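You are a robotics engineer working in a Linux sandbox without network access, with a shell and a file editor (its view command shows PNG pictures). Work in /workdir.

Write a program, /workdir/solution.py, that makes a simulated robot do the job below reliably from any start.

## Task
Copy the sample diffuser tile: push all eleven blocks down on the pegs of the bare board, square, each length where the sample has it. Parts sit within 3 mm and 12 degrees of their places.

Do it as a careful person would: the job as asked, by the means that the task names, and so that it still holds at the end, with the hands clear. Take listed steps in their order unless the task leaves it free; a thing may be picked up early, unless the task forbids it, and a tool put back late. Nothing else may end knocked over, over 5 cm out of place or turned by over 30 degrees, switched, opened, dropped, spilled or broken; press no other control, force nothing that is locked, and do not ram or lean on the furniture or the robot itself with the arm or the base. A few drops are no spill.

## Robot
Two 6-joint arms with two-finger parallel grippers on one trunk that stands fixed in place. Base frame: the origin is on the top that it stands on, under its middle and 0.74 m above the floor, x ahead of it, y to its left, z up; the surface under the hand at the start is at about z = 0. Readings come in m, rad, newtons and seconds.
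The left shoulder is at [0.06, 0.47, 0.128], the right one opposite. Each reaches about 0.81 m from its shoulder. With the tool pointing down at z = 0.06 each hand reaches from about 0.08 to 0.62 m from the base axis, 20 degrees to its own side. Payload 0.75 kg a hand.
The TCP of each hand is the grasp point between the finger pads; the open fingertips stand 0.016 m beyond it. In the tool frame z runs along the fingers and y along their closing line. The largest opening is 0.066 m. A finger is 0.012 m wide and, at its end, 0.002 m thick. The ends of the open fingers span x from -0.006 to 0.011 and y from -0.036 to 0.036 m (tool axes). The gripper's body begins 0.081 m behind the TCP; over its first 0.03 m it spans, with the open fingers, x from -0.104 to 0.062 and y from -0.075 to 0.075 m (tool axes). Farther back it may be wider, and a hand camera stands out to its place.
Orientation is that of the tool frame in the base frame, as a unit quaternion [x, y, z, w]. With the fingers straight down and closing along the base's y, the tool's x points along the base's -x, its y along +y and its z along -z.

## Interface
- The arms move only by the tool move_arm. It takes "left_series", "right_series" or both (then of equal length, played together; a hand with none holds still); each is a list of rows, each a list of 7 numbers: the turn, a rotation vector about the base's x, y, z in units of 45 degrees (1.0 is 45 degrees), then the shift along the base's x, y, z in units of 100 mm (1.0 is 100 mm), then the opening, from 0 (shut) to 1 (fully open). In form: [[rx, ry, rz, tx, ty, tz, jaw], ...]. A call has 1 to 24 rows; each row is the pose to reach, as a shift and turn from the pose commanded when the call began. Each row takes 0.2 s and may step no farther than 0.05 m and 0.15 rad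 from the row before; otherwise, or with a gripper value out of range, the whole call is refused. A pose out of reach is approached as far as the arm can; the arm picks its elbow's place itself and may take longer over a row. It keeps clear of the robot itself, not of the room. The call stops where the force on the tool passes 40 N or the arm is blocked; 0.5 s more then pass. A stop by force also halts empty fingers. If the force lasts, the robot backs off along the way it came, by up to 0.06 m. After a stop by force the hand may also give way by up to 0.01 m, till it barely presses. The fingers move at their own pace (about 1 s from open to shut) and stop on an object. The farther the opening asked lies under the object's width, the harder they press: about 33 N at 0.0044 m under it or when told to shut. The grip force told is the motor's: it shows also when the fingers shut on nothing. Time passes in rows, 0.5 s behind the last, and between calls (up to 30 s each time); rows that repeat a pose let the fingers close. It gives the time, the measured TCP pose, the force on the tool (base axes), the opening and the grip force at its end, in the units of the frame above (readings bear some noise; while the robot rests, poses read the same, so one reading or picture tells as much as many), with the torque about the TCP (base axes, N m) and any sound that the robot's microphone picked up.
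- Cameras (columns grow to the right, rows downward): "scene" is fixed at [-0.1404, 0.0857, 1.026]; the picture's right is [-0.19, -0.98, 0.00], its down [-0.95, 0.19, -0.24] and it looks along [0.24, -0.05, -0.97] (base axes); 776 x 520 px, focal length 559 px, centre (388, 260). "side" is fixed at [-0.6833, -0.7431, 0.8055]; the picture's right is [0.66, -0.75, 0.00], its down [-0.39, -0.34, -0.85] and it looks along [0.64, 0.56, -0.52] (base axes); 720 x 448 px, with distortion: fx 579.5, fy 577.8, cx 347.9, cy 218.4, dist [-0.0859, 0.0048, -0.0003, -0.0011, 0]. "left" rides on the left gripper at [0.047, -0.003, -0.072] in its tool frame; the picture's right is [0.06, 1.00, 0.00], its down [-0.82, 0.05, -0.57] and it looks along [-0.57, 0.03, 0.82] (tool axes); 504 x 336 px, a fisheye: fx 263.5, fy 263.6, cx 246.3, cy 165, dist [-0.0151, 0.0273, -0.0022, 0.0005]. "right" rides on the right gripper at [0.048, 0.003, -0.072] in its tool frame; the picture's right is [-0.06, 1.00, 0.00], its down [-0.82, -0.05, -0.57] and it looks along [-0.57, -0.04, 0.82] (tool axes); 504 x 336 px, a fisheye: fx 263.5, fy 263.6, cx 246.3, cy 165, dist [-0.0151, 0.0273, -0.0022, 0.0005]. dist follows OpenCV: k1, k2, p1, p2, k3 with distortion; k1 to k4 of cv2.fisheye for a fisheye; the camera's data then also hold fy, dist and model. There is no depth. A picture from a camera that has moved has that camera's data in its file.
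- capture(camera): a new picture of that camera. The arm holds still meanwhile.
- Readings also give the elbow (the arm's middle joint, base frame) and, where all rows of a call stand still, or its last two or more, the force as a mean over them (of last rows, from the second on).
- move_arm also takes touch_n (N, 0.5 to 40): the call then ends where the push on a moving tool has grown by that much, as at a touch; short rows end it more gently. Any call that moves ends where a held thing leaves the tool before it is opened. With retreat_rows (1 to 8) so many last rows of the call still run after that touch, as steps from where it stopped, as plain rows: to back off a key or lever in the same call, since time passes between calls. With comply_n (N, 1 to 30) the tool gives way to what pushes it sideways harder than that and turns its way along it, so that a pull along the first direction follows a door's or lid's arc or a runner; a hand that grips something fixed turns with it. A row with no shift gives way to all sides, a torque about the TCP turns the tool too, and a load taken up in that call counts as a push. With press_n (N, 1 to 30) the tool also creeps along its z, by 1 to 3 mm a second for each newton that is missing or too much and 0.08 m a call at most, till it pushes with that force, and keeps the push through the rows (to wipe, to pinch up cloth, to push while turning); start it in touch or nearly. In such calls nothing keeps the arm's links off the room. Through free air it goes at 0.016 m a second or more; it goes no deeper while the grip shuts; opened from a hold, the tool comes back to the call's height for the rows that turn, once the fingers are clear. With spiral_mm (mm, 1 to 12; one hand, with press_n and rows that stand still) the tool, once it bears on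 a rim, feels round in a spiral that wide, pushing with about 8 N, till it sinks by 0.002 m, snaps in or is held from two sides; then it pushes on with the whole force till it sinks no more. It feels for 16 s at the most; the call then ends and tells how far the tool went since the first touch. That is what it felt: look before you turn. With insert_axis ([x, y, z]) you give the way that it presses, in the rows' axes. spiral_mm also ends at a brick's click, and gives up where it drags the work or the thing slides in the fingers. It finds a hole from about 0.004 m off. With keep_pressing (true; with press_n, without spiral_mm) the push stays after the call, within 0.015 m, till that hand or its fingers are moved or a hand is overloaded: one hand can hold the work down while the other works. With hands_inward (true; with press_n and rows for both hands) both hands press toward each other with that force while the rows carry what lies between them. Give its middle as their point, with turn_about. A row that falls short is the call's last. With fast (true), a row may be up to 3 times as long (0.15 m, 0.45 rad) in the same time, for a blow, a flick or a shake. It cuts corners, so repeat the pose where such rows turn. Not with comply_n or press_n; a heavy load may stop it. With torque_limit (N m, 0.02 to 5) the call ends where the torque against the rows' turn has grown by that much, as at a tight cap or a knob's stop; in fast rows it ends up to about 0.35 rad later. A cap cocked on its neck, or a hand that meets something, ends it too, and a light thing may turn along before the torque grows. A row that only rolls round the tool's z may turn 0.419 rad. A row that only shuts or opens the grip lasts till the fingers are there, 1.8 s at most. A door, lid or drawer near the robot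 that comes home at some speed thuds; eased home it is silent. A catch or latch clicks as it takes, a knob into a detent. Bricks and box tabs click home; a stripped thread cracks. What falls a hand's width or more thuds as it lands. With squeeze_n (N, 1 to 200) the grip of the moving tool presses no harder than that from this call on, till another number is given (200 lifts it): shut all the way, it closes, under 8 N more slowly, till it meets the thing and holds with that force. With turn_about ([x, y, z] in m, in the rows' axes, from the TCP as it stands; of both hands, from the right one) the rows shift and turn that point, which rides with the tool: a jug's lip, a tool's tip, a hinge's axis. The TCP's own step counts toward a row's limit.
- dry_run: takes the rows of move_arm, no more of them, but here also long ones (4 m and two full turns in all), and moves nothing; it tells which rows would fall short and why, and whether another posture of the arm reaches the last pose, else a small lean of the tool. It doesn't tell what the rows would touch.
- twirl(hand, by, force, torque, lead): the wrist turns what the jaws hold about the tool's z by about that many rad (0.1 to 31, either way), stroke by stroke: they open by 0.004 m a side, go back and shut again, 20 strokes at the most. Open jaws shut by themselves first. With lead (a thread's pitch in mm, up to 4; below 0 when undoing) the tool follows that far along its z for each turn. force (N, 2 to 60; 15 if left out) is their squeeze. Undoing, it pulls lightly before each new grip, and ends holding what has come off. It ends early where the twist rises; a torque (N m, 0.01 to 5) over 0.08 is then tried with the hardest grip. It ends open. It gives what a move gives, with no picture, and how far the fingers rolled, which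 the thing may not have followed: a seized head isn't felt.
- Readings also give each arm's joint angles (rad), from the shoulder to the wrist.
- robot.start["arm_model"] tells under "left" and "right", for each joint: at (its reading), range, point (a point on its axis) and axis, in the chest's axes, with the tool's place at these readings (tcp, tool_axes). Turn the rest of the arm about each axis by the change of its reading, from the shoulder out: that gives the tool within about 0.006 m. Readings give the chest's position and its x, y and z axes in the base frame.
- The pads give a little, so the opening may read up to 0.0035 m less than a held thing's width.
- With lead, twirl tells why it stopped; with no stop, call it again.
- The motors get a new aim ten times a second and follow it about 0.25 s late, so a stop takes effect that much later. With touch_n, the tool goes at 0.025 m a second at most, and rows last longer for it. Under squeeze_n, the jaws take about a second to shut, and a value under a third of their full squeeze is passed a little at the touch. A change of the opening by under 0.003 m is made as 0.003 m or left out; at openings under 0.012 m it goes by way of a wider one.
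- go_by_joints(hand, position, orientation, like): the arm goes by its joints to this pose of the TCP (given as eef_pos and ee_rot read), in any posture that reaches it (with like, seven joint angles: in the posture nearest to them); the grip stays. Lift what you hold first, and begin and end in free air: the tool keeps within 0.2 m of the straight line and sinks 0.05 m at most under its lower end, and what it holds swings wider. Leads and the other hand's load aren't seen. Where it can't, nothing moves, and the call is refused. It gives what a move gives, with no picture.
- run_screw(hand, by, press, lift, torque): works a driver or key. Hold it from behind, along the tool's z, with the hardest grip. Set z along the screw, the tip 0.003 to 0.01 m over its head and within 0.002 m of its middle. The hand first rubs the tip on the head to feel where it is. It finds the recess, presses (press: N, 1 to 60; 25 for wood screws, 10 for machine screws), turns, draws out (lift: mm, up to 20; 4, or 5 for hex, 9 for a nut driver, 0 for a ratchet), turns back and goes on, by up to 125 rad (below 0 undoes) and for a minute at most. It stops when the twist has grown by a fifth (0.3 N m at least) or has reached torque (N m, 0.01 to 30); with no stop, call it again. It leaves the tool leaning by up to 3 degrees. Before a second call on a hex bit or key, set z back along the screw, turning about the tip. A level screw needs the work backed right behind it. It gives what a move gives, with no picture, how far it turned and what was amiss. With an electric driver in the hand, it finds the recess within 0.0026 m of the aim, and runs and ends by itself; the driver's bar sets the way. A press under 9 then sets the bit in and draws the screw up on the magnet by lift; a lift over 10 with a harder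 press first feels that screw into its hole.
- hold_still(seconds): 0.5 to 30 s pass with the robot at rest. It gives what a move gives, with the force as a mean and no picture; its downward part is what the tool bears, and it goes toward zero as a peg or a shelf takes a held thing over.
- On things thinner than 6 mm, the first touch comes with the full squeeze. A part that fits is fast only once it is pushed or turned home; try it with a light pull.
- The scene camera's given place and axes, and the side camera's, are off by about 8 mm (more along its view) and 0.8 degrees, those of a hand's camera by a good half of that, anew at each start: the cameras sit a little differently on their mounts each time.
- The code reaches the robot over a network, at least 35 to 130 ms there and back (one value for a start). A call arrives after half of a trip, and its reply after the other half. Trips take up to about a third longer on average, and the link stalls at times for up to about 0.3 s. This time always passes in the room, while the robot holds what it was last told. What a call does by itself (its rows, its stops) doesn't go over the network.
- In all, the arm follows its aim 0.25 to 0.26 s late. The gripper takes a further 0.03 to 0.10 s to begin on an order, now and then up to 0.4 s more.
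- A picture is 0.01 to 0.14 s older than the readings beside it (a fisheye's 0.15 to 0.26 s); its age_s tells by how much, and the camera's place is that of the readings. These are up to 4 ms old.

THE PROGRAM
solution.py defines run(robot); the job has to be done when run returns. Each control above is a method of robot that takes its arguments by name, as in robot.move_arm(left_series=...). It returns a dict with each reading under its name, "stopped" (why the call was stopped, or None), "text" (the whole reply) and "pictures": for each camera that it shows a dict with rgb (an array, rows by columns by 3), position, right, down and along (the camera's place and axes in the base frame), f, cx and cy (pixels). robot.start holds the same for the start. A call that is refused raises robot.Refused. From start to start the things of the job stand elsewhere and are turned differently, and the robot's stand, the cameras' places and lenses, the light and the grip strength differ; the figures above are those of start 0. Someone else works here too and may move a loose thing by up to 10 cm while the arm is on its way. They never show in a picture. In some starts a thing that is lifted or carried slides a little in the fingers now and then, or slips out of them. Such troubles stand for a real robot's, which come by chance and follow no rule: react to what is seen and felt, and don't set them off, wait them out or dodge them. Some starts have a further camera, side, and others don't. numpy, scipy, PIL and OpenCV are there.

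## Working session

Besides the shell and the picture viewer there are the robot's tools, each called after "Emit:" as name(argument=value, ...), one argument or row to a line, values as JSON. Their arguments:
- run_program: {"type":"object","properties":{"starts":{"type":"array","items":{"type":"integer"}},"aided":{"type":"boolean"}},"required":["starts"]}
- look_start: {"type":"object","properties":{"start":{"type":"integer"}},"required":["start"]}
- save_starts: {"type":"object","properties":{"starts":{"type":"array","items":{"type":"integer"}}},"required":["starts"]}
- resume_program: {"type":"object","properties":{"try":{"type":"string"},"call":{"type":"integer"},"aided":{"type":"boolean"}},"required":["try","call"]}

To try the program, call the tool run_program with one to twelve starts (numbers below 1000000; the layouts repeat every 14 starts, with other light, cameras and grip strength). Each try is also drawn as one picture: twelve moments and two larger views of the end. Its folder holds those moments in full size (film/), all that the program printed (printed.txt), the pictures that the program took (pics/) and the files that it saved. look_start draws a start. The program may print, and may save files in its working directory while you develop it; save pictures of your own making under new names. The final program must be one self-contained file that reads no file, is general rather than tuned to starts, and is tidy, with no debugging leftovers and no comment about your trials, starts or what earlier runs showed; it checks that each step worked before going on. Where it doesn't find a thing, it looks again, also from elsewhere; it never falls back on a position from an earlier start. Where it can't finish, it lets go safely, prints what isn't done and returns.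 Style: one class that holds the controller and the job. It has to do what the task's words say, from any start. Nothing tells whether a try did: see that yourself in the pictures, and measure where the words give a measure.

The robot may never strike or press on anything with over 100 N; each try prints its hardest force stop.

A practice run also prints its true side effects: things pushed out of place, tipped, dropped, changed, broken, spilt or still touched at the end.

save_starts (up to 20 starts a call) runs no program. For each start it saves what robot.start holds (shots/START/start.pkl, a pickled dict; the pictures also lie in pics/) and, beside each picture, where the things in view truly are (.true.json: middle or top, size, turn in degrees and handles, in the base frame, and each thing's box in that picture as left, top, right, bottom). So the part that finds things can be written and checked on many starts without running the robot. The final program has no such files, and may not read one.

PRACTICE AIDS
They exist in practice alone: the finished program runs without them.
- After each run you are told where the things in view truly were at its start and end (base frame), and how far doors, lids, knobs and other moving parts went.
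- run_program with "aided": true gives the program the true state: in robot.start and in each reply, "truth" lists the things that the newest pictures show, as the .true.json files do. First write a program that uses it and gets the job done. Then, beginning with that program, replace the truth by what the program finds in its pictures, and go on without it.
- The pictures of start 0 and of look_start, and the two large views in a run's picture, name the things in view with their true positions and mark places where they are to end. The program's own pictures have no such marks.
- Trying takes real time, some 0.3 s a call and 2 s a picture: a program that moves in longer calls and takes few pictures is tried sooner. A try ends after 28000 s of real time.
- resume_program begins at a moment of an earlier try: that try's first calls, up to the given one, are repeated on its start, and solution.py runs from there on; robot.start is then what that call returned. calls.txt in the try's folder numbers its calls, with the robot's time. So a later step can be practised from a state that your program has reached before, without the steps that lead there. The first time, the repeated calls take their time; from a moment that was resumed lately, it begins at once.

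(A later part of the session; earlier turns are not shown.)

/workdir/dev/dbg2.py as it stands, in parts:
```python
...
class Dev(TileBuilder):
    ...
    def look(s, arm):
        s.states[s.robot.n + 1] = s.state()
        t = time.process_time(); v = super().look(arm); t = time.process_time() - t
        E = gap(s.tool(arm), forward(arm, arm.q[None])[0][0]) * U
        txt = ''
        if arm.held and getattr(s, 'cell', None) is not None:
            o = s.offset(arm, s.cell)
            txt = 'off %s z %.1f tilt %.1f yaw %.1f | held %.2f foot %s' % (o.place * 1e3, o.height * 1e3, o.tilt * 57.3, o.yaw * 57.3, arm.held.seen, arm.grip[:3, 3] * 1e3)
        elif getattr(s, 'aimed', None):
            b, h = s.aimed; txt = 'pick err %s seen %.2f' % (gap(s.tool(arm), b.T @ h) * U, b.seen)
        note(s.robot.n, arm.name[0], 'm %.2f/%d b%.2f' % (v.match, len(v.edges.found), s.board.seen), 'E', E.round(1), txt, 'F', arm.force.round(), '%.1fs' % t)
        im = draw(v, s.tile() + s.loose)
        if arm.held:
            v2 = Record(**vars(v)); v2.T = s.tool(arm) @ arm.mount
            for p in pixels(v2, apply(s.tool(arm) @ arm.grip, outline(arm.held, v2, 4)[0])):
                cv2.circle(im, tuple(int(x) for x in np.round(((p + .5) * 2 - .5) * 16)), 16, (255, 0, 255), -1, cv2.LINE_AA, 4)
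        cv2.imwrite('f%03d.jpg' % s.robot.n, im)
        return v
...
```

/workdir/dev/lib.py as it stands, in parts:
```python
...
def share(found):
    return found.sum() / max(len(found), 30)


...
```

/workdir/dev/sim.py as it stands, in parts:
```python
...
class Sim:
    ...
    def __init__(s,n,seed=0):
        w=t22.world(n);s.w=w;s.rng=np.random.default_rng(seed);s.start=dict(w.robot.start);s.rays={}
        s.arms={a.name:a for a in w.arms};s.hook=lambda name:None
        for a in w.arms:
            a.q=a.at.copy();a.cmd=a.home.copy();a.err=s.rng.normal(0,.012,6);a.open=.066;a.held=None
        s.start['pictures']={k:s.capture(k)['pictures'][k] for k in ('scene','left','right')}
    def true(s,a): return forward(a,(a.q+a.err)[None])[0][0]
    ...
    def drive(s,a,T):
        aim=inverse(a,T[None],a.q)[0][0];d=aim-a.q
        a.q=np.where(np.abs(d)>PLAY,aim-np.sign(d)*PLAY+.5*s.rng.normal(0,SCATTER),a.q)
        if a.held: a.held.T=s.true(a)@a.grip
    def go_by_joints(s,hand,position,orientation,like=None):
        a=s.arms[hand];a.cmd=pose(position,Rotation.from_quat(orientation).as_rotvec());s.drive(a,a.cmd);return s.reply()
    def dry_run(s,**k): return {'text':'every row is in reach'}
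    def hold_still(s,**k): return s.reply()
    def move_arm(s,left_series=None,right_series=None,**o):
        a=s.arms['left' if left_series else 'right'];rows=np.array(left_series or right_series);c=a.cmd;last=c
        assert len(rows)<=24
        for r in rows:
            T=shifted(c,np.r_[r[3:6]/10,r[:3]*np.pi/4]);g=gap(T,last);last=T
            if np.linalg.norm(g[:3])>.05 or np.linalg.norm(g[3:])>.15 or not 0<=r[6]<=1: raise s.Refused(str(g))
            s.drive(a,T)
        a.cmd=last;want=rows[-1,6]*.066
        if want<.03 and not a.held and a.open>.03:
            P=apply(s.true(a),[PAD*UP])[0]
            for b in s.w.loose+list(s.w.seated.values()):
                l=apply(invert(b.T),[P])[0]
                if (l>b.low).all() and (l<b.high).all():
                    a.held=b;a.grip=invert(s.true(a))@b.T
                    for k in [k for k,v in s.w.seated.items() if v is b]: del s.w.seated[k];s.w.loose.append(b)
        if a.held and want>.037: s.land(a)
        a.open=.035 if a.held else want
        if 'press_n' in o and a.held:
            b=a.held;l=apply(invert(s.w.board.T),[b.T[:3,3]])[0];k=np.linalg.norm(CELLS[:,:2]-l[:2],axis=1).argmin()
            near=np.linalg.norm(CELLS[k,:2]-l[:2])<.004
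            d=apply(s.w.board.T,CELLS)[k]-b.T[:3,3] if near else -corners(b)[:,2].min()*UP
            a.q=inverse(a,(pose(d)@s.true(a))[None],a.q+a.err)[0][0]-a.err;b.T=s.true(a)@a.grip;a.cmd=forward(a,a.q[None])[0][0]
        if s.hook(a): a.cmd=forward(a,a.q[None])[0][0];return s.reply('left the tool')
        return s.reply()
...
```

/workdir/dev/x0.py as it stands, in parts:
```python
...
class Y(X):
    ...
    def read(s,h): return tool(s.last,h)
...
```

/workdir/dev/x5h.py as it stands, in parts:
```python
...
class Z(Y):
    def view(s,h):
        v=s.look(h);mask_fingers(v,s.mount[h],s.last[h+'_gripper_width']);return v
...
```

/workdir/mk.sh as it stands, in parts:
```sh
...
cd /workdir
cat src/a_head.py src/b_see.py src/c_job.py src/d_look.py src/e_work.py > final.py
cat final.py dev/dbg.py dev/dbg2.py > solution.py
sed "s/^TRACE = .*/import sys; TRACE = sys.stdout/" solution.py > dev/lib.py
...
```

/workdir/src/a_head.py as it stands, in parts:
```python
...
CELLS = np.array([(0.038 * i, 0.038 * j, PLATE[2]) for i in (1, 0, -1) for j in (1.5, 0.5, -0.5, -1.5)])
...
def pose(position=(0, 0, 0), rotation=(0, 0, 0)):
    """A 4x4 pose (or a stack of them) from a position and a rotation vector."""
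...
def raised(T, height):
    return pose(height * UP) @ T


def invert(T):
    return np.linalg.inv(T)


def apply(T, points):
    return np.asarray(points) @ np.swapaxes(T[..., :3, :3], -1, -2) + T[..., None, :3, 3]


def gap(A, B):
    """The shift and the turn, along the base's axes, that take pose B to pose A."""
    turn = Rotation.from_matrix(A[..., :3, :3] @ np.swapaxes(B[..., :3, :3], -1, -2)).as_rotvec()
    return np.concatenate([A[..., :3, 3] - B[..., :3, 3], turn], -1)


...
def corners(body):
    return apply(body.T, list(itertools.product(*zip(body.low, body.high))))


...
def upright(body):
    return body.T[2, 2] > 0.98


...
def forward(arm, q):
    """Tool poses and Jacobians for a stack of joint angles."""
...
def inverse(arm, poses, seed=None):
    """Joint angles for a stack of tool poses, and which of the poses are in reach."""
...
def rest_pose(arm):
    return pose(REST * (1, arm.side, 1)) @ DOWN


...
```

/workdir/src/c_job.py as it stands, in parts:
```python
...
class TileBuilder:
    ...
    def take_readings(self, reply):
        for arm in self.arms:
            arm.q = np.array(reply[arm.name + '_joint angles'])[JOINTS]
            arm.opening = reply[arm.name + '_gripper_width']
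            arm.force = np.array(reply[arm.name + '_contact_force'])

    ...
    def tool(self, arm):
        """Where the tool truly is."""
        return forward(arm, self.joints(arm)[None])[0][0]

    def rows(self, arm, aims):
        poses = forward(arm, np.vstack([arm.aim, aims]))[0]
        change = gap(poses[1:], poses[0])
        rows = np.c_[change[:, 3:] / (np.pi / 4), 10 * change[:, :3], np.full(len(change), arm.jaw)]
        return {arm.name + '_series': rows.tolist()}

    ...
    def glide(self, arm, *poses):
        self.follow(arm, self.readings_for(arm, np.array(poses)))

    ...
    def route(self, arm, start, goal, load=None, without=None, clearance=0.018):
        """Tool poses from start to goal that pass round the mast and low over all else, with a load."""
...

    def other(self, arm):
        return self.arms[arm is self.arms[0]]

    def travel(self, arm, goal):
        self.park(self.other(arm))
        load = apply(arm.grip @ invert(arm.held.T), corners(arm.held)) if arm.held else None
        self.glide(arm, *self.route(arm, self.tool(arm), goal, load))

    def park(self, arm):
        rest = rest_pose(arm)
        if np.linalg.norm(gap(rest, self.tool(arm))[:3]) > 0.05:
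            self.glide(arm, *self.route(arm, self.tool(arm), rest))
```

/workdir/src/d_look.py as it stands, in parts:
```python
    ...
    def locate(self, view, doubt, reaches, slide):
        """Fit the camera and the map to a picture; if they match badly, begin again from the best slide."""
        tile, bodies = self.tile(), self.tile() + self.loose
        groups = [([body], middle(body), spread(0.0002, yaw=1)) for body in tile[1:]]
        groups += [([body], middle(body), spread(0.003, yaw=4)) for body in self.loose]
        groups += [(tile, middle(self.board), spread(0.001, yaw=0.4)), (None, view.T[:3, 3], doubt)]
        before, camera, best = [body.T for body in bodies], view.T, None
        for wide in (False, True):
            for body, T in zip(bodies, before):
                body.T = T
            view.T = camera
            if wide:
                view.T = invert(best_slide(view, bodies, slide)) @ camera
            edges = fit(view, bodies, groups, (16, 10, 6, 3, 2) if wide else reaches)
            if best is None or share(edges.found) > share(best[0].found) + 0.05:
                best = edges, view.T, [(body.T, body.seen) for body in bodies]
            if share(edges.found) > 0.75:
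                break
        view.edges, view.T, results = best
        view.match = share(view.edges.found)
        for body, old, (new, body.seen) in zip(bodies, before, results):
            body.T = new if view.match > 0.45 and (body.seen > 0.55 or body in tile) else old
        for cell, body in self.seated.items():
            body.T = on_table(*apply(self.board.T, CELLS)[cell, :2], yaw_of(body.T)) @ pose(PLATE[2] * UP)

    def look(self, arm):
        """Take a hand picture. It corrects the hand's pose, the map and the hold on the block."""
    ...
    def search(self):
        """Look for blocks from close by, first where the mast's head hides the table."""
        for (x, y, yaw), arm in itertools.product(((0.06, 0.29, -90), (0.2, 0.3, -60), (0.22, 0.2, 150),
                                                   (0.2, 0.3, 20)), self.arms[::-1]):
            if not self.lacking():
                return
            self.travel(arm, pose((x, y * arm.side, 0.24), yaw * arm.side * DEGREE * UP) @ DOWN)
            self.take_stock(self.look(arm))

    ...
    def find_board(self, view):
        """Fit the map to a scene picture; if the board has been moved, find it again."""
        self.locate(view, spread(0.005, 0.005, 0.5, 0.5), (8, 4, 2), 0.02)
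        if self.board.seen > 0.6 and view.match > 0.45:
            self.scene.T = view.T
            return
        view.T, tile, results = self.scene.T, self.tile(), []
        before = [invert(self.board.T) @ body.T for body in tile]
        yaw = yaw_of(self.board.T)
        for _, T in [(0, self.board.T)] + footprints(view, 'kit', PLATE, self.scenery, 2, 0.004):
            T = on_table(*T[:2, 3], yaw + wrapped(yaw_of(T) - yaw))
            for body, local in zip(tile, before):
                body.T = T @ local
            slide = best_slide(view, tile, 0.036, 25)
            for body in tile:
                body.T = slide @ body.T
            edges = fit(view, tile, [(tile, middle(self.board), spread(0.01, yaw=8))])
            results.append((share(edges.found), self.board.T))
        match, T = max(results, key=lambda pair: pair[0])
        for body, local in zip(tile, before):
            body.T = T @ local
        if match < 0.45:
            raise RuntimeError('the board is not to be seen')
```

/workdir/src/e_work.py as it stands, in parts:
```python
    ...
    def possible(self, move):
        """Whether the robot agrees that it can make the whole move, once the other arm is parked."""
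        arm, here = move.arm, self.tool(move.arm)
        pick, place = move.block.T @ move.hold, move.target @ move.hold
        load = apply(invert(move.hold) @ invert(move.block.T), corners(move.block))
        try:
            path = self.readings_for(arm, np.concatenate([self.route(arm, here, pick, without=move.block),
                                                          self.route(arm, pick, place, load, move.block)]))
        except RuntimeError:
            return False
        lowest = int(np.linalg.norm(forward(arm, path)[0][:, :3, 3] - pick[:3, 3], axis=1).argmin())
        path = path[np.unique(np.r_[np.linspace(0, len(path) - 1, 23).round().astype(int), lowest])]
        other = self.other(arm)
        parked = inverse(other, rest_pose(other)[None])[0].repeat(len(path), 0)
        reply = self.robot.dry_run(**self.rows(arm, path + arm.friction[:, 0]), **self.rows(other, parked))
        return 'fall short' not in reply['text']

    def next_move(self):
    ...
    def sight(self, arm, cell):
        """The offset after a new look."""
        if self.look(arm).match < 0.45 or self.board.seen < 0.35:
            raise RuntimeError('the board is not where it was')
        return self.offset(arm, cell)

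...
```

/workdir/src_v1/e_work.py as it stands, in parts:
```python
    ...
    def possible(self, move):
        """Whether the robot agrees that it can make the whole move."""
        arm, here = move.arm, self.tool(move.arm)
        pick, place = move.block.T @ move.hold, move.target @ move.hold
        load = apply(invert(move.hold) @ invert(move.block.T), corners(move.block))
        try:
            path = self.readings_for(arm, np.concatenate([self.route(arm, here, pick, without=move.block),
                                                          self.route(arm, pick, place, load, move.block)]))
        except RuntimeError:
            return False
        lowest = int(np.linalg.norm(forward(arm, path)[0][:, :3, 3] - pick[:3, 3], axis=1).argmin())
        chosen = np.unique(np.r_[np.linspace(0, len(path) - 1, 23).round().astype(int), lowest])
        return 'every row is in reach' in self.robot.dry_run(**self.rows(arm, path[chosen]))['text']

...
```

```bash
cd /workdir; cat > dev/ed.py <<'EOF'
def sub(path, old, new):
    path = '/workdir/' + path
    s = open(path).read()
    assert s.count(old) == 1, (path, old[:80], s.count(old))
    open(path, 'w').write(s.replace(old, new))
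def cut(path, a, b, new):
    path = '/workdir/' + path
    s = open(path).read()
    i = s.index(a); j = s.index(b, i) if b else len(s)
    open(path, 'w').write(s[:i] + new + s[j:])
EOF
cd dev; python3 - <<'EOF'
from ed import *
sub('src/e_work.py', '''        """Whether the robot agrees that it can make the whole move, once the other arm is parked."""
        arm, here = move.arm, self.tool(move.arm)
''', '''        """Whether the robot agrees that it can make the whole move."""
        self.make_way(move.arm)
        arm, here = move.arm, self.tool(move.arm)
''')
sub('src/e_work.py', '''        other = self.other(arm)
        parked = inverse(other, rest_pose(other)[None])[0].repeat(len(path), 0)
        reply = self.robot.dry_run(**self.rows(arm, path + arm.friction[:, 0]), **self.rows(other, parked))
        return 'fall short' not in reply['text']
''', '''        return 'fall short' not in self.robot.dry_run(**self.rows(arm, path + arm.friction[:, 0]))['text']
''')
cut('src/c_job.py', "    def other(self", None, '''    def travel(self, arm, goal):
        load = apply(arm.grip @ invert(arm.held.T), corners(arm.held)) if arm.held else None
        self.glide(arm, *self.route(arm, self.tool(arm), goal, load))

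    def make_way(self, arm=None):
        """Park the arms other than this one."""
        for other in self.arms:
            if other is not arm and np.linalg.norm(gap(rest_pose(other), self.tool(other))[:3]) > 0.05:
                self.travel(other, rest_pose(other))

''')
sub('src/d_look.py', '''        for arm in self.arms:
            self.park(arm)
''', '''        self.make_way()
''')
sub('src/d_look.py', '''                return
            self.travel(arm, pose((x''', '''                return
            self.make_way(arm)
            self.travel(arm, pose((x''')
sub('src/d_look.py', '''        for arm in self.arms:
            self.travel(arm, pose(self.board''', '''        for arm in self.arms:
            self.make_way(arm)
            self.travel(arm, pose(self.board''')
sub('src/e_work.py', '''        for arm in self.arms:
            self.park(arm)
''', '''        self.make_way()
''')
sub('src/d_look.py', '''        view.match = share(view.edges.found)
''', '''        view.match = share(view.edges.found)
        view.tile_match = share(view.edges.found[view.edges.owner < len(tile)])
''')
sub('src/d_look.py', "if self.board.seen > 0.6 and view.match > 0.45:", "if view.tile_match > 0.6:")
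sub('src/e_work.py', "if self.look(arm).match < 0.45 or self.board.seen < 0.35:", "if self.look(arm).tile_match < 0.5:")
sub('dev/dbg2.py', "len(v.edges.found), s.board.seen)", "len(v.edges.found), v.tile_match)")
sub('dev/sim.py', "        if a.held: a.held.T=s.true(a)@a.grip\n", """        if a.held:
            b=a.held;b.T=s.true(a)@a.grip;l=apply(invert(s.w.board.T),[b.T[:3,3]])[0];d=np.linalg.norm(CELLS[:,:2]-l[:2],axis=1).min()
            floor=0 if d>.02 or not upright(b) else .018 if d<.0011 or a.inside else .030;z=corners(b)[:,2].min() if floor==0 else b.T[2,3]
            if z<floor: a.q=inverse(a,raised(s.true(a),floor-z)[None],a.q+a.err)[0][0]-a.err;b.T=s.true(a)@a.grip
            a.inside=floor==.018 and b.T[2,3]<.029
""")
sub('dev/sim.py', "a.open=.066;a.held=None", "a.open=.066;a.held=None;a.inside=False")
sub('dev/sim.py', "b.T=s.true(a)@a.grip;a.cmd=forward(a,a.q[None])[0][0]\n", "b.T=s.true(a)@a.grip;a.cmd=forward(a,a.q[None])[0][0];a.inside=near\n")
EOF
cd ..; ./mk.sh; cd dev; time python3 sim.py 0 | grep -v steer | grep "Trouble\|seated {\|Error" | cut -c1-200
```

```text
Trouble: the block does not go down on its peg
Trouble: the block does not go down on its peg
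Trouble: the block does not go down between its neighbours
Trouble: the block does not go down between its neighbours
seated {1: 'beige', 11: 'beige', 4: 'beige', 9: 'beige', 3: 'orange', 8: 'orange', 0: 'teal', 10: 'teal', 7: 'teal', 2: 'brown', 5: 'brown'}
real	1m4.923s
user	1m55.137s
sys	0m0.587s
```

Emit:
run_program(
  starts=[1,2,3,4,5,6,7,8,9,10],
  aided=true,
)

```text
start 1: the program ran to its end; ended at 219 s after 192 calls; force stops 0; side effects: none; picture: runs/021_start1/film.png
truly, at the start (base frame, m): pegged diffuser board middle [0.159, -0.03, 0.015], turned -79.0 degrees; medium diffuser block middle [-0.033, 0.087, 0.028], turned -63.0 degrees; short diffuser block middle [0.164, -0.324, 0.015], turned -87.0 degrees; long diffuser block middle [0.177, -0.219, 0.04], turned -110.0 degrees; short diffuser block middle [0.044, 0.186, 0.015], turned -78.0 degrees; short diffuser block middle [0.236, -0.308, 0.015], turned -94.0 degrees; extra long diffuser block middle [0.143, 0.123, 0.053], turned -77.0 degrees; long diffuser block middle [0.163, 0.215, 0.04], turned -113.0 degrees; long diffuser block middle [0.025, -0.155, 0.04], turned -63.0 degrees; short diffuser block middle [0.295, 0.224, 0.015], turned -78.0 degrees; extra long diffuser block middle [0.337, -0.122, 0.053], turned -61.0 degrees; medium diffuser block middle [0.085, -0.231, 0.028], turned -122.0 degrees; sample diffuser tile middle [0.402, 0.076, 0.062], turned -82.0 degrees; sample sign middle [0.395, -0.314, 0.107], turned -57.0 degrees; offcuts carton middle [0.5, 0.408, 0.06], turned -86.0 degrees
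truly, at the end (base frame, m): pegged diffuser board middle [0.159, -0.024, 0.015], turned -78.0 degrees; medium diffuser block middle [-0.035, 0.084, 0.028], turned -62.0 degrees; short diffuser block middle [0.133, -0.087, 0.033], turned -78.0 degrees; long diffuser block middle [0.177, -0.219, 0.04], turned -110.0 degrees; short diffuser block middle [0.147, 0.032, 0.033], turned -77.0 degrees; short diffuser block middle [0.117, -0.013, 0.033], turned 102.0 degrees; extra long diffuser block middle [0.143, 0.123, 0.053], turned -77.0 degrees; long diffuser block middle [0.163, 0.215, 0.04], turned -113.0 degrees; long diffuser block middle [0.025, -0.155, 0.04], turned -63.0 degrees; short diffuser block middle [0.192, 0.003, 0.033], turned -79.0 degrees; extra long diffuser block middle [0.337, -0.122, 0.053], turned -61.0 degrees; medium diffuser block middle [0.208, -0.071, 0.046], turned -79.0 degrees; sample sign middle [0.395, -0.314, 0.107], turned -57.0 degrees; offcuts carton middle [0.5, 0.408, 0.06], turned -86.0 degrees
Trouble: the board is not where it was
Trouble: no orange block can be brought to its place
Trouble: no orange block can be brought to its place
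Trouble: no orange block can be brought to its place
Trouble: no orange block can be brought to its place
Trouble: no orange block can be brought to its place

start 2: the program ran to its end; ended at 144 s after 220 calls; force stops 0; side effects: none; picture: runs/021_start2/film.png
truly, at the start (base frame, m): pegged diffuser board middle [0.158, 0.051, 0.015], turned -74.0 degrees; medium diffuser block middle [0.027, 0.12, 0.028], turned -117.0 degrees; short diffuser block middle [0.078, -0.257, 0.015], turned -95.0 degrees; long diffuser block middle [0.123, -0.137, 0.04], turned -109.0 degrees; short diffuser block middle [0.113, 0.313, 0.015], turned -129.0 degrees; short diffuser block middle [0.145, -0.23, 0.015], turned -96.0 degrees; extra long diffuser block middle [0.127, 0.243, 0.053], turned -65.0 degrees; long diffuser block middle [0.239, 0.234, 0.04], turned -72.0 degrees; long diffuser block middle [-0.021, -0.17, 0.04], turned -73.0 degrees; short diffuser block middle [0.313, 0.28, 0.015], turned -72.0 degrees; extra long diffuser block middle [0.191, -0.133, 0.053], turned -81.0 degrees; medium diffuser block middle [0.163, -0.301, 0.028], turned -83.0 degrees; sample sign middle [0.49, -0.141, 0.107], turned -103.0 degrees; sample diffuser tile middle [0.377, 0.121, 0.062], turned -101.0 degrees; offcuts carton middle [0.5, 0.458, 0.06], turned -86.0 degrees
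truly, at the end (base frame, m): pegged diffuser board middle [0.159, 0.053, 0.015], turned -74.0 degrees; medium diffuser block middle [0.027, 0.12, 0.028], turned -117.0 degrees; short diffuser block middle [0.138, -0.012, 0.033], turned -74.0 degrees; long diffuser block middle [0.123, -0.137, 0.04], turned -109.0 degrees; short diffuser block middle [0.113, 0.313, 0.015], turned -129.0 degrees; short diffuser block middle [0.117, 0.062, 0.033], turned 16.0 degrees; extra long diffuser block middle [0.127, 0.243, 0.053], turned -65.0 degrees; long diffuser block middle [0.239, 0.234, 0.04], turned -72.0 degrees; long diffuser block middle [-0.021, -0.17, 0.04], turned -73.0 degrees; short diffuser block middle [0.19, 0.082, 0.033], turned -165.0 degrees; extra long diffuser block middle [0.191, -0.133, 0.053], turned -81.0 degrees; medium diffuser block middle [0.163, -0.301, 0.028], turned -83.0 degrees; offcuts carton middle [0.5, 0.458, 0.06], turned -86.0 degrees; sample diffuser tile middle [0.377, 0.121, 0.062], turned -101.0 degrees
Trouble: no beige block can be brought to its place
Trouble: no beige block can be brought to its place
Trouble: no beige block can be brought to its place
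Trouble: no beige block can be brought to its place
Trouble: no beige block can be brought to its place
Trouble: no beige block can be brought to its place

start 3: the program ran to its end; ended at 224 s after 217 calls; force stops 0; side effects: df block is still touched; picture: runs/021_start3/film.png
truly, at the start (base frame, m): pegged diffuser board middle [0.159, -0.049, 0.015], turned -114.0 degrees; medium diffuser block middle [0.002, 0.092, 0.028], turned -124.0 degrees; short diffuser block middle [0.136, -0.329, 0.015], turned -110.0 degrees; long diffuser block middle [0.002, -0.117, 0.04], turned -64.0 degrees; short diffuser block middle [0.098, 0.246, 0.015], turned -97.0 degrees; short diffuser block middle [0.204, -0.375, 0.015], turned -86.0 degrees; extra long diffuser block middle [0.095, 0.153, 0.053], turned -97.0 degrees; long diffuser block middle [0.174, 0.111, 0.04], turned -97.0 degrees; long diffuser block middle [0.03, -0.213, 0.04], turned -83.0 degrees; short diffuser block middle [0.219, 0.215, 0.015], turned -96.0 degrees; extra long diffuser block middle [0.233, -0.266, 0.053], turned -91.0 degrees; medium diffuser block middle [0.2, -0.209, 0.028], turned -76.0 degrees; sample diffuser tile middle [0.4, 0.008, 0.062], turned -126.0 degrees; offcuts carton middle [0.5, 0.408, 0.06], turned -86.0 degrees; sample sign middle [0.393, -0.321, 0.107], turned -109.0 degrees
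truly, at the end (base frame, m): pegged diffuser board middle [0.161, -0.041, 0.015], turned -114.0 degrees; medium diffuser block middle [0.002, 0.092, 0.028], turned -124.0 degrees; short diffuser block middle [0.203, -0.039, 0.033], turned 65.0 degrees; long diffuser block middle [0.002, -0.117, 0.04], turned -64.0 degrees; short diffuser block middle [0.184, 0.011, 0.033], turned -114.0 degrees; short diffuser block middle [0.245, -0.473, 0.262], turned -92.0 degrees; extra long diffuser block middle [0.095, 0.153, 0.053], turned -97.0 degrees; long diffuser block middle [0.174, 0.111, 0.04], turned -97.0 degrees; long diffuser block middle [0.03, -0.213, 0.04], turned -83.0 degrees; short diffuser block middle [0.135, -0.008, 0.033], turned -25.0 degrees; extra long diffuser block middle [0.233, -0.266, 0.053], turned -91.0 degrees; medium diffuser block middle [0.2, -0.209, 0.028], turned -76.0 degrees; sample sign middle [0.393, -0.321, 0.107], turned -109.0 degrees; offcuts carton middle [0.5, 0.408, 0.06], turned -86.0 degrees
Trouble: the right arm was stopped on its way
Trouble: the right arm was stopped on its way
Trouble: the right arm was stopped on its way
Trouble: the right arm was stopped on its way
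Trouble: the beige block is not where it was
Trouble: the board is not where it was

start 4: the program ran to its end; ended at 85 s after 65 calls; force stops 6, the hardest at 47 N; side effects: df block is still touched; picture: runs/021_start4/film.png
truly, at the start (base frame, m): pegged diffuser board middle [0.165, -0.069, 0.015], turned -96.0 degrees; medium diffuser block middle [0.099, 0.099, 0.028], turned -103.0 degrees; short diffuser block middle [-0.003, -0.314, 0.015], turned -80.0 degrees; long diffuser block middle [0.188, -0.25, 0.04], turned -100.0 degrees; short diffuser block middle [0.0, 0.172, 0.015], turned -124.0 degrees; short diffuser block middle [0.24, -0.316, 0.015], turned -65.0 degrees; extra long diffuser block middle [0.106, 0.202, 0.053], turned -62.0 degrees; long diffuser block middle [0.228, 0.131, 0.04], turned -77.0 degrees; long diffuser block middle [0.017, -0.223, 0.04], turned -70.0 degrees; short diffuser block middle [0.202, 0.214, 0.015], turned -102.0 degrees; extra long diffuser block middle [0.291, -0.199, 0.053], turned -109.0 degrees; medium diffuser block middle [0.121, -0.292, 0.028], turned -58.0 degrees; sample diffuser tile middle [0.362, 0.056, 0.062], turned -81.0 degrees; sample sign middle [0.49, -0.238, 0.107], turned -61.0 degrees; offcuts carton middle [0.5, 0.408, 0.06], turned -86.0 degrees
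truly, at the end (base frame, m): pegged diffuser board middle [0.189, -0.12, 0.015], turned -87.0 degrees; medium diffuser block middle [0.099, 0.099, 0.028], turned -103.0 degrees; short diffuser block middle [0.186, -0.062, 0.033], turned -87.0 degrees; long diffuser block middle [0.241, -0.336, 0.04], turned -83.0 degrees; short diffuser block middle [0.0, 0.172, 0.015], turned -124.0 degrees; short diffuser block middle [0.247, -0.464, 0.244], turned -179.0 degrees; extra long diffuser block middle [0.106, 0.202, 0.053], turned -62.0 degrees; long diffuser block middle [0.228, 0.131, 0.04], turned -77.0 degrees; long diffuser block middle [0.017, -0.223, 0.04], turned -70.0 degrees; short diffuser block middle [0.202, 0.214, 0.015], turned -102.0 degrees; extra long diffuser block middle [0.291, -0.199, 0.053], turned -109.0 degrees; medium diffuser block middle [0.121, -0.292, 0.028], turned -58.0 degrees; offcuts carton middle [0.5, 0.408, 0.06], turned -86.0 degrees; sample sign middle [0.49, -0.238, 0.107], turned -61.0 degrees
Trouble: the right arm was stopped on its way
Trouble: the right arm was stopped on its way
Trouble: the right arm was stopped on its way
Trouble: the right arm was stopped on its way
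Trouble: the right arm was stopped on its way
Trouble: the right arm was stopped on its way

start 5: the program ran to its end; ended at 183 s after 134 calls; force stops 0; side effects: df block is still touched; picture: runs/021_start5/film.png
truly, at the start (base frame, m): pegged diffuser board middle [0.153, -0.06, 0.015], turned -97.0 degrees; medium diffuser block middle [-0.034, 0.119, 0.028], turned -67.0 degrees; short diffuser block middle [0.127, -0.304, 0.015], turned -67.0 degrees; long diffuser block middle [0.117, -0.229, 0.04], turned -103.0 degrees; short diffuser block middle [0.162, 0.234, 0.015], turned -83.0 degrees; short diffuser block middle [0.227, -0.275, 0.015], turned -109.0 degrees; extra long diffuser block middle [0.141, 0.131, 0.053], turned -100.0 degrees; long diffuser block middle [0.252, 0.178, 0.04], turned -43.0 degrees; long diffuser block middle [0.0, -0.146, 0.04], turned -118.0 degrees; short diffuser block middle [0.114, 0.317, 0.015], turned -120.0 degrees; extra long diffuser block middle [0.273, -0.193, 0.053], turned -127.0 degrees; medium diffuser block middle [0.187, -0.214, 0.028], turned -100.0 degrees; sample diffuser tile middle [0.428, 0.094, 0.062], turned -56.0 degrees; offcuts carton middle [0.5, 0.408, 0.06], turned -86.0 degrees; sample sign middle [0.456, -0.253, 0.107], turned -79.0 degrees
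truly, at the end (base frame, m): pegged diffuser board middle [0.154, -0.06, 0.015], turned -97.0 degrees; medium diffuser block middle [-0.034, 0.119, 0.028], turned -67.0 degrees; short diffuser block middle [0.16, -0.003, 0.033], turned -99.0 degrees; long diffuser block middle [0.117, -0.229, 0.04], turned -103.0 degrees; short diffuser block middle [0.253, 0.465, 0.261], turned 180.0 degrees; short diffuser block middle [0.227, -0.275, 0.015], turned -109.0 degrees; extra long diffuser block middle [0.141, 0.131, 0.053], turned -100.0 degrees; long diffuser block middle [0.252, 0.178, 0.04], turned -43.0 degrees; long diffuser block middle [0.0, -0.146, 0.04], turned -118.0 degrees; short diffuser block middle [0.118, -0.037, 0.033], turned -7.0 degrees; extra long diffuser block middle [0.273, -0.193, 0.053], turned -127.0 degrees; medium diffuser block middle [0.187, -0.214, 0.028], turned -100.0 degrees; offcuts carton middle [0.5, 0.408, 0.06], turned -86.0 degrees; sample sign middle [0.456, -0.253, 0.107], turned -79.0 degrees
Trouble: the left arm was stopped on its way
Trouble: the left arm was stopped on its way
Trouble: the left arm was stopped on its way
Trouble: the left arm was stopped on its way
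Trouble: the board is not where it was
Trouble: the board is not where it was

start 6: the program ran to its end; ended at 428 s after 469 calls; force stops 0; side effects: none; picture: runs/021_start6/film.png
truly, at the start (base frame, m): pegged diffuser board middle [0.156, -0.073, 0.015], turned -75.0 degrees; medium diffuser block middle [0.004, 0.15, 0.028], turned -88.0 degrees; short diffuser block middle [0.047, -0.264, 0.015], turned -69.0 degrees; long diffuser block middle [0.137, -0.25, 0.04], turned -99.0 degrees; short diffuser block middle [0.095, 0.308, 0.015], turned -84.0 degrees; short diffuser block middle [0.187, -0.325, 0.015], turned -125.0 degrees; extra long diffuser block middle [0.032, 0.095, 0.053], turned -82.0 degrees; long diffuser block middle [0.123, 0.204, 0.04], turned -48.0 degrees; long diffuser block middle [-0.019, -0.224, 0.04], turned -72.0 degrees; short diffuser block middle [0.183, 0.273, 0.015], turned -46.0 degrees; extra long diffuser block middle [0.312, -0.171, 0.053], turned -92.0 degrees; medium diffuser block middle [0.222, -0.239, 0.028], turned -65.0 degrees; sample diffuser tile middle [0.407, 0.076, 0.062], turned -54.0 degrees; sample sign middle [0.402, -0.324, 0.107], turned -88.0 degrees; offcuts carton middle [0.5, 0.408, 0.06], turned -86.0 degrees
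truly, at the end (base frame, m): pegged diffuser board middle [0.158, -0.062, 0.015], turned -75.0 degrees; medium diffuser block middle [0.106, -0.017, 0.046], turned -164.0 degrees; short diffuser block middle [0.116, -0.054, 0.033], turned -75.0 degrees; long diffuser block middle [0.173, -0.118, 0.058], turned -165.0 degrees; short diffuser block middle [0.189, -0.034, 0.033], turned -76.0 degrees; short diffuser block middle [0.137, -0.127, 0.033], turned 15.0 degrees; extra long diffuser block middle [0.153, -0.044, 0.071], turned -75.0 degrees; long diffuser block middle [0.179, 0.003, 0.058], turned -75.0 degrees; long diffuser block middle [0.126, -0.091, 0.058], turned -74.0 degrees; short diffuser block middle [0.143, -0.007, 0.033], turned 15.0 degrees; extra long diffuser block middle [0.2, -0.071, 0.071], turned -74.0 degrees; medium diffuser block middle [0.209, -0.108, 0.046], turned 16.0 degrees; sample sign middle [0.402, -0.324, 0.107], turned -88.0 degrees; offcuts carton middle [0.5, 0.408, 0.06], turned -86.0 degrees
Trouble: the block does not go down between its neighbours

start 7: the program ran to its end; ended at 247 s after 463 calls; force stops 0; side effects: none; picture: runs/021_start7/film.png
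truly, at the start (base frame, m): pegged diffuser board middle [0.175, -0.04, 0.015], turned -102.0 degrees; medium diffuser block middle [0.009, 0.102, 0.028], turned -98.0 degrees; short diffuser block middle [-0.026, -0.327, 0.015], turned -134.0 degrees; long diffuser block middle [0.172, -0.209, 0.04], turned -89.0 degrees; short diffuser block middle [0.124, 0.311, 0.015], turned -70.0 degrees; short diffuser block middle [0.31, -0.287, 0.015], turned -74.0 degrees; extra long diffuser block middle [0.15, 0.118, 0.053], turned -127.0 degrees; long diffuser block middle [0.108, 0.188, 0.04], turned -107.0 degrees; long diffuser block middle [0.034, -0.196, 0.04], turned -93.0 degrees; short diffuser block middle [0.305, 0.222, 0.015], turned -74.0 degrees; extra long diffuser block middle [0.241, -0.26, 0.053], turned -59.0 degrees; medium diffuser block middle [0.12, -0.266, 0.028], turned -83.0 degrees; sample diffuser tile middle [0.417, 0.072, 0.062], turned -58.0 degrees; sample sign middle [0.453, -0.326, 0.107], turned -99.0 degrees; offcuts carton middle [0.5, 0.408, 0.06], turned -86.0 degrees
truly, at the end (base frame, m): pegged diffuser board middle [0.177, -0.042, 0.015], turned -102.0 degrees; medium diffuser block middle [0.009, 0.102, 0.028], turned -98.0 degrees; short diffuser block middle [-0.026, -0.327, 0.015], turned -134.0 degrees; long diffuser block middle [0.172, -0.209, 0.04], turned -89.0 degrees; short diffuser block middle [0.218, -0.031, 0.033], turned -102.0 degrees; short diffuser block middle [0.288, -0.257, 0.018], turned -162.0 degrees; extra long diffuser block middle [0.15, 0.118, 0.053], turned -127.0 degrees; long diffuser block middle [0.108, 0.188, 0.04], turned -107.0 degrees; long diffuser block middle [0.034, -0.196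, 0.04], turned -93.0 degrees; short diffuser block middle [0.189, 0.014, 0.033], turned -102.0 degrees; extra long diffuser block middle [0.232, -0.244, 0.053], turned -53.0 degrees; medium diffuser block middle [0.12, -0.266, 0.028], turned -83.0 degrees; sample sign middle [0.453, -0.326, 0.107], turned -99.0 degrees; offcuts carton middle [0.5, 0.408, 0.06], turned -86.0 degrees
Trouble: the block slipped out of the hand
Trouble: the beige block is not where it was
Trouble: the block does not go down on its peg
Trouble: no beige block can be brought to its place
Trouble: no beige block can be brought to its place
Trouble: no beige block can be brought to its place

start 8: the program ran to its end; ended at 440 s after 443 calls; force stops 0; side effects: none; picture: runs/021_start8/film.png
truly, at the start (base frame, m): pegged diffuser board middle [0.151, -0.057, 0.015], turned -81.0 degrees; medium diffuser block middle [0.014, 0.109, 0.028], turned -65.0 degrees; short diffuser block middle [0.007, -0.322, 0.015], turned -73.0 degrees; long diffuser block middle [0.029, -0.127, 0.04], turned -66.0 degrees; short diffuser block middle [0.134, 0.224, 0.015], turned -93.0 degrees; short diffuser block middle [0.185, -0.329, 0.015], turned -90.0 degrees; extra long diffuser block middle [0.117, 0.091, 0.053], turned -121.0 degrees; long diffuser block middle [0.272, 0.059, 0.04], turned -79.0 degrees; long diffuser block middle [0.095, -0.232, 0.04], turned -57.0 degrees; short diffuser block middle [0.197, 0.258, 0.015], turned -86.0 degrees; extra long diffuser block middle [0.189, -0.262, 0.053], turned -116.0 degrees; medium diffuser block middle [0.192, -0.197, 0.028], turned -83.0 degrees; sample diffuser tile middle [0.425, 0.0, 0.062], turned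 -68.0 degrees; sample sign middle [0.346, -0.262, 0.107], turned -92.0 degrees; offcuts carton middle [0.5, 0.408, 0.06], turned -86.0 degrees
truly, at the end (base frame, m): pegged diffuser board middle [0.151, -0.05, 0.015], turned -81.0 degrees; medium diffuser block middle [0.104, 0.001, 0.046], turned 9.0 degrees; short diffuser block middle [0.11, -0.037, 0.033], turned -171.0 degrees; long diffuser block middle [0.116, -0.075, 0.058], turned 99.0 degrees; short diffuser block middle [0.142, 0.007, 0.033], turned -81.0 degrees; short diffuser block middle [0.122, -0.112, 0.033], turned -81.0 degrees; extra long diffuser block middle [0.148, -0.031, 0.071], turned -81.0 degrees; long diffuser block middle [0.18, 0.012, 0.058], turned -81.0 degrees; long diffuser block middle [0.159, -0.106, 0.058], turned -171.0 degrees; short diffuser block middle [0.186, -0.025, 0.033], turned -171.0 degrees; extra long diffuser block middle [0.192, -0.062, 0.071], turned -82.0 degrees; medium diffuser block middle [0.197, -0.1, 0.046], turned -81.0 degrees; sample sign middle [0.346, -0.262, 0.107], turned -92.0 degrees; offcuts carton middle [0.5, 0.408, 0.06], turned -86.0 degrees

start 9: the program ran to its end; ended at 432 s after 446 calls; force stops 0; side effects: none; picture: runs/021_start9/film.png
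truly, at the start (base frame, m): pegged diffuser board middle [0.174, -0.034, 0.015], turned -77.0 degrees; medium diffuser block middle [0.139, 0.161, 0.028], turned -95.0 degrees; short diffuser block middle [-0.012, -0.27, 0.015], turned -130.0 degrees; long diffuser block middle [0.186, -0.203, 0.04], turned -106.0 degrees; short diffuser block middle [0.093, 0.225, 0.015], turned -119.0 degrees; short diffuser block middle [0.204, -0.266, 0.015], turned -105.0 degrees; extra long diffuser block middle [0.007, 0.092, 0.053], turned -127.0 degrees; long diffuser block middle [0.251, 0.159, 0.04], turned -72.0 degrees; long diffuser block middle [-0.012, -0.16, 0.04], turned -46.0 degrees; short diffuser block middle [0.314, 0.247, 0.015], turned -96.0 degrees; extra long diffuser block middle [0.242, -0.2, 0.053], turned -90.0 degrees; medium diffuser block middle [0.103, -0.275, 0.028], turned -86.0 degrees; sample diffuser tile middle [0.386, 0.011, 0.062], turned -65.0 degrees; sample sign middle [0.484, -0.237, 0.107], turned -90.0 degrees; offcuts carton middle [0.5, 0.408, 0.06], turned -86.0 degrees
truly, at the end (base frame, m): pegged diffuser board middle [0.176, -0.029, 0.015], turned -77.0 degrees; medium diffuser block middle [0.126, 0.017, 0.046], turned 13.0 degrees; short diffuser block middle [0.134, -0.019, 0.033], turned 102.0 degrees; long diffuser block middle [0.188, -0.085, 0.058], turned 103.0 degrees; short diffuser block middle [0.208, -0.002, 0.033], turned -166.0 degrees; short diffuser block middle [0.151, -0.094, 0.033], turned -77.0 degrees; extra long diffuser block middle [0.171, -0.011, 0.071], turned 13.0 degrees; long diffuser block middle [0.2, 0.035, 0.058], turned -77.0 degrees; long diffuser block middle [0.143, -0.056,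 0.058], turned 13.0 degrees; short diffuser block middle [0.163, 0.026, 0.033], turned -78.0 degrees; extra long diffuser block middle [0.217, -0.039, 0.071], turned -77.0 degrees; medium diffuser block middle [0.226, -0.076, 0.046], turned -77.0 degrees; offcuts carton middle [0.5, 0.408, 0.06], turned -86.0 degrees; sample sign middle [0.484, -0.237, 0.107], turned -90.0 degrees

start 10: the program ran to its end; ended at 377 s after 364 calls; force stops 0; side effects: none; picture: runs/021_start10/film.png
truly, at the start (base frame, m): pegged diffuser board middle [0.167, -0.049, 0.015], turned -93.0 degrees; medium diffuser block middle [0.013, 0.132, 0.028], turned -123.0 degrees; short diffuser block middle [0.067, -0.303, 0.015], turned -124.0 degrees; long diffuser block middle [0.159, -0.243, 0.04], turned -60.0 degrees; short diffuser block middle [0.035, 0.235, 0.015], turned -135.0 degrees; short diffuser block middle [0.253, -0.322, 0.015], turned -97.0 degrees; extra long diffuser block middle [0.198, 0.098, 0.053], turned -117.0 degrees; long diffuser block middle [0.14, 0.16, 0.04], turned -108.0 degrees; long diffuser block middle [0.02, -0.232, 0.04], turned -45.0 degrees; short diffuser block middle [0.179, 0.227, 0.015], turned -104.0 degrees; extra long diffuser block middle [0.258, -0.21, 0.053], turned -129.0 degrees; medium diffuser block middle [0.133, -0.307, 0.028], turned -103.0 degrees; sample diffuser tile middle [0.342, -0.032, 0.062], turned -88.0 degrees; sample sign middle [0.4, -0.275, 0.107], turned -103.0 degrees; offcuts carton middle [0.5, 0.408, 0.06], turned -86.0 degrees
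truly, at the end (base frame, m): pegged diffuser board middle [0.169, -0.043, 0.015], turned -95.0 degrees; medium diffuser block middle [0.136, 0.017, 0.046], turned 175.0 degrees; short diffuser block middle [0.127, -0.097, 0.033], turned 174.0 degrees; long diffuser block middle [0.164, -0.101, 0.058], turned -95.0 degrees; short diffuser block middle [0.208, -0.028, 0.033], turned -95.0 degrees; short diffuser block middle [0.133, -0.021, 0.033], turned 85.0 degrees; extra long diffuser block middle [0.171, -0.025, 0.071], turned 175.0 degrees; long diffuser block middle [0.212, 0.01, 0.058], turned 175.0 degrees; long diffuser block middle [0.13, -0.06, 0.058], turned -95.0 degrees; short diffuser block middle [0.174, 0.013, 0.033], turned 86.0 degrees; extra long diffuser block middle [0.206, -0.065, 0.071], turned -95.0 degrees; medium diffuser block middle [0.202, -0.104, 0.046], turned -95.0 degrees; sample sign middle [0.4, -0.275, 0.107], turned -103.0 degrees; offcuts carton middle [0.5, 0.408, 0.06], turned -86.0 degrees
```

```bash
cd /workdir; cat > dev/ctx.sh <<'EOF'
#!/bin/bash
# ctx.sh RUN N BEFORE : lines before the Nth trouble
f=/workdir/runs/$1/trace.txt; l=$(grep -n "^Trouble" $f | sed -n "$2p" | cut -d: -f1); b=${3:-6}
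sed -n "$((l>b?l-b:1)),$((l+${4:-0}))p" $f | cut -c1-${5:-175}
EOF
chmod +x dev/ctx.sh; echo S1; dev/ctx.sh 021_start1 1 8 8; echo S2; dev/ctx.sh 021_start2 1 5; echo S3; dev/ctx.sh 021_start3 1 6 8 260; echo S4; dev/ctx.sh 021_start4 1 8 3; echo S5; dev/ctx.sh 021_start5 1 6 4 260
```

```text
S1
157 dry_run ['left hand would fall short: row 9, 10, 11, 12, 13, 14, 15, 16 (row 9: joint 6 at its end (1 is at the shoulder); short by 0.015 m and 1.588 rad; anoth']
== move left orange [-28.63  86.87] cell 8 cost 8.4 pitch 24 0.5s
161 l m 0.85/147 b0.17 E [ 4.8  2.5  3.6 -1.4  2.7 -0.7] pick err [ 1.64  0.8  66.19  0.83 -0.01  0.08] seen 1.00 F [ 0.  2. -0.] 0.1s
163 l m 0.85/161 b0.00 E [ 5.6  1.6  4.8 -0.6  2.1 -0.5] pick err [-1.32 -0.95 29.73  1.14 -0.39 -0.14] seen 0.99 F [ 0. -0.  2.] 0.1s
165 l m 0.96/207 b0.00 E [ 6.3  1.3  3.7 -0.9  2.6 -0.2] pick err [-0.33  0.85 -1.64 -0.23  0.67 -0.35] seen 0.99 F [-0. -0.  1.] 0.1s
167 l m 0.96/208 b0.00 E [ 6.2  1.8  2.7 -0.8  2.6 -0.2] pick err [-0.    0.88 -0.23 -0.46  0.24  0.54] seen 0.99 F [ 0. -3. -0.] 0.1s
168 gripped 0.035 33.1
170 l m 0.63/298 b0.50 E [ 6.9 -1.   4.9 -2.1  3.4 -1. ] off [ 3.96 -3.21] z 69.6 tilt 1.5 yaw -0.4 | held 0.99 foot [16.7  -0.27 48.14] F [-1.  4. -1.] 0.2s
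Trouble: the board is not where it was
172 l m 0.00/24 b0.00 E [ 6.   1.7  3.5 -0.8  2.3 -0.3] off [-127.16   93.2 ] z -2.4 tilt 0.1 yaw 15.7 | held 0.95 foot [16.82 -0.24 48.17] F [ 2. -1.  0.] 0.2s
178 stock [('br', 149, 122, 53), ('br', 344, -124, 52), ('te', 30, -158, 40), ('te', 168, 215, 40), ('te', 183, -221, 40), ('or', -30, 83, 28)]
179 dry_run ['left hand would fall short: row 9, 10, 11, 12, 13, 14, 15 (row 9: joint 6 at its end (1 is at the shoulder); short by 0.014 m and 1.536 rad; another p']
180 dry_run ['left hand would fall short: row 10, 11, 12, 13, 14, 15, 16, 17, 18 (row 10: joint 6 at its end (1 is at the shoulder); short by 0.011 m and 1.693 rad;']
Trouble: no orange block can be brought to its place
181 stock [('br', 149, 122, 53), ('br', 344, -123, 52), ('te', 30, -158, 40), ('te', 168, 215, 40), ('te', 183, -221, 40), ('or', -30, 83, 28)]
182 dry_run ['left hand would fall short: row 9, 10, 11, 12, 13, 14, 15 (row 9: joint 6 at its end (1 is at the shoulder); short by 0.014 m and 1.518 rad; another p']
183 dry_run ['left hand would fall short: row 10, 11, 12, 13, 14, 15, 16, 17, 18 (row 10: joint 6 at its end (1 is at the shoulder); short by 0.011 m and 1.693 rad;']
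S2
106 dry_run ["left hand would fall short: row 8, 9, 10 (row 8: the arm would meet the robot's body; short by 0.036 m and 0.14 rad; another posture of the arm reache"]
107 dry_run ["left hand would fall short: row 10, 11 (row 10: the arm would meet the robot's body; short by 0.01 m and 0.017 rad; another posture of the arm reaches"]
108 dry_run ["left hand would fall short: row 10, 11, 14, 18 (row 10: the arm would meet the robot's body; short by 0.019 m and 0.367 rad; another posture of the ar"]
109 dry_run ["left hand would fall short: row 12, 13, 17, 22 (row 12: the arm would meet the robot's body; short by 0.013 m and 0.209 rad; another posture of the ar"]
110 dry_run ["left hand would fall short: row 8, 9, 11, 14 (row 8: the arm would meet the robot's body; short by 0.009 m and 0.14 rad; another posture of the arm re"]
Trouble: no beige block can be brought to its place
S3
33 seated 9 seen 0.93 friction [ -1.87 -19.76 -10.32   1.39  -0.72  -0.94   3.9   11.2    8.06   1.46   2.2    5.64]
35 dry_run ["right hand would fall short: row 8, 9, 10 (row 8: the arm would meet the robot's body; short by 0.057 m and 0.07 rad; another posture of the arm reach"]
== move right beige [ 216.51 -379.83] cell 1 cost 2.4 pitch 0 0.9s
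38 r m 1.00/164 b0.00 E [ 6.7  7.6  2.7  4.9 -0.7  0.8] pick err [11.65 -2.99 72.9   0.08 -0.49  0.83] seen 1.00 F [-0. -0.  1.] 0.1s
40 r m 1.00/233 b0.00 E [ 6.4  7.7  2.6  5.  -0.7  0.2] pick err [ 0.31  1.06 30.38  0.29  0.07  0.64] seen 1.00 F [ 1. -1.  1.] 0.1s
41 move_arm ["right hand out of reach, approached as far as the arm can: row 2 (row 2: the arm would meet the robot's body; short by 0.018 m and 0.0 rad)"]
Trouble: the right arm was stopped on its way
44 stock [('br', 104, 150, 52), ('te', 183, 108, 40), ('be', 147, -335, 15), ('be', 215, -380, 15), ('be', 106, 243, 15), ('te', 11, -121, 40), ('te', 41, -218, 40), ('br', 244, -271, 52), ('or', 211, -213, 27), ('or', 10, 89, 27)]
45 dry_run ["right hand would fall short: row 7, 8, 9, 10 (row 7: the arm would meet the robot's body; short by 0.025 m and 0.017 rad; another posture of the arm r"]
46 dry_run ["right hand would fall short: row 8 (row 8: the arm would meet the robot's body; short by 0.005 m and 0.035 rad; another posture of the arm reaches the"]
47 dry_run ["right hand would fall short: row 8 (row 8: the arm would meet the robot's body; short by 0.01 m and 0.052 rad; another posture of the arm reaches the "]
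48 dry_run ["right hand would fall short: row 7, 8, 9, 10 (row 7: the arm would meet the robot's body; short by 0.053 m and 0.052 rad; another posture of the arm r"]
49 dry_run ["right hand would fall short: row 11, 12, 13, 14, 15 (row 11: the arm would meet the robot's body; short by 0.021 m and 0.209 rad; another posture of t"]
50 dry_run ["right hand would fall short: row 11, 12, 13, 14, 15 (row 11: the arm would meet the robot's body; short by 0.022 m and 0.227 rad; another posture of t"]
51 dry_run ['right hand would fall short: row 13, 14, 15 (row 13: joint 6 at its end (1 is at the shoulder); short by 0.003 m and 0.559 rad; another posture of the']
S4
    steer -0.0 -0.0 z 15.0
48 r m 0.84/317 b0.82 E [ 9.3 -4.8  1.2 -1.6 -1.6  2.5] off [1.1  6.41] z 24.5 tilt 1.4 yaw 0.0 | held 0.32 foot [-4.31 -3.36 21.17] F [ 1.  0. 26.] 0.2s
    steer -0.0 -0.0 z 15.0
50 r m 0.88/301 b0.87 E [ 9.1 -4.6  2.2 -1.5 -1.8  2.6] off [0.98 4.59] z 21.7 tilt 0.6 yaw 0.1 | held 0.33 foot [-4.31 -3.36 21.17] F [ 1.  3. 27.] 0.2s
    steer -0.0 -0.0 z 15.0
52 r m 0.90/290 b0.90 E [ 9.1 -4.7  1.9 -1.5 -1.8  2.6] off [0.86 5.14] z 21.7 tilt 0.4 yaw -0.1 | held 0.54 foot [-4.74 -3.32 20.89] F [ 3.  3. 30.] 0.1s
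    steer -0.0 -0.0 z 15.0
53 STOPPED stopped in row 2 (right hand): the force on the tool passed its limit at 43 N (the readings are from after the stop); the commanded pose is now the measured one
Trouble: the right arm was stopped on its way
55 STOPPED stopped in row 12 (right hand): the force on the tool passed its limit at 47 N (the readings are from after the stop); the commanded pose is now the measured one
Trouble: the right arm was stopped on its way
57 STOPPED stopped in row 2 (right hand): the force on the tool passed its limit at 46 N (the readings are from after the stop); the commanded pose is now the measured one
S5
34 r m 0.98/566 b0.97 E [ 8.5 -4.7  1.5 -2.9 -1.   1.4]  F [ 0. -0. -1.] 0.1s
34 seated 4 seen 1.00 friction [ -2.55 -19.64 -14.22   1.61   3.48   0.29   3.48  11.83   8.88   1.68   2.05   4.63]
== move left beige [115.25 326.08] cell 9 cost 2.4 pitch 0 0.9s
38 l m 1.00/253 b0.00 E [-3.6  7.9  1.2 -0.5 -0.7 -1.8] pick err [ 1.01  1.85 76.99  0.11 -0.36 -1.12] seen 1.00 F [ 1. -1.  1.] 0.1s
40 l m 0.98/266 b0.00 E [-4.   8.8  0.2 -0.4 -0.7 -1.8] pick err [-0.53  1.28 31.   -0.17 -0.08  0.13] seen 0.99 F [0. 0. 1.] 0.1s
41 move_arm ["left hand out of reach, approached as far as the arm can: row 2 (row 2: the arm would meet the robot's body; short by 0.015 m and 0.0 rad)"]
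Trouble: the left arm was stopped on its way
44 stock [('br', 144, 139, 53), ('be', 163, 243, 15), ('te', 3, -139, 40), ('br', 277, -184, 53), ('te', 254, 187, 40), ('or', -32, 126, 28), ('be', 116, 325, 15), ('be', 231, -267, 15), ('or', 191, -206, 28), ('te', 120, -221, 40), ('or', 543, -370, 28)]
== move left beige [115.53 325.48] cell 1 cost 2.2 pitch 0 0.8s
47 l m 0.99/261 b0.00 E [-3.7  8.1  0.6 -0.5 -0.8 -1.9] pick err [ 1.63  0.97 68.89  0.    0.11 -0.48] seen 1.00 F [ 0. -0.  1.] 0.1s
49 l m 0.99/271 b0.00 E [-4.1  9.1  0.5 -0.4 -0.7 -1.9] pick err [ 0.94 -0.64 31.07 -0.33 -0.08  0.03] seen 1.00 F [ 0. -0.  2.] 0.1s
```

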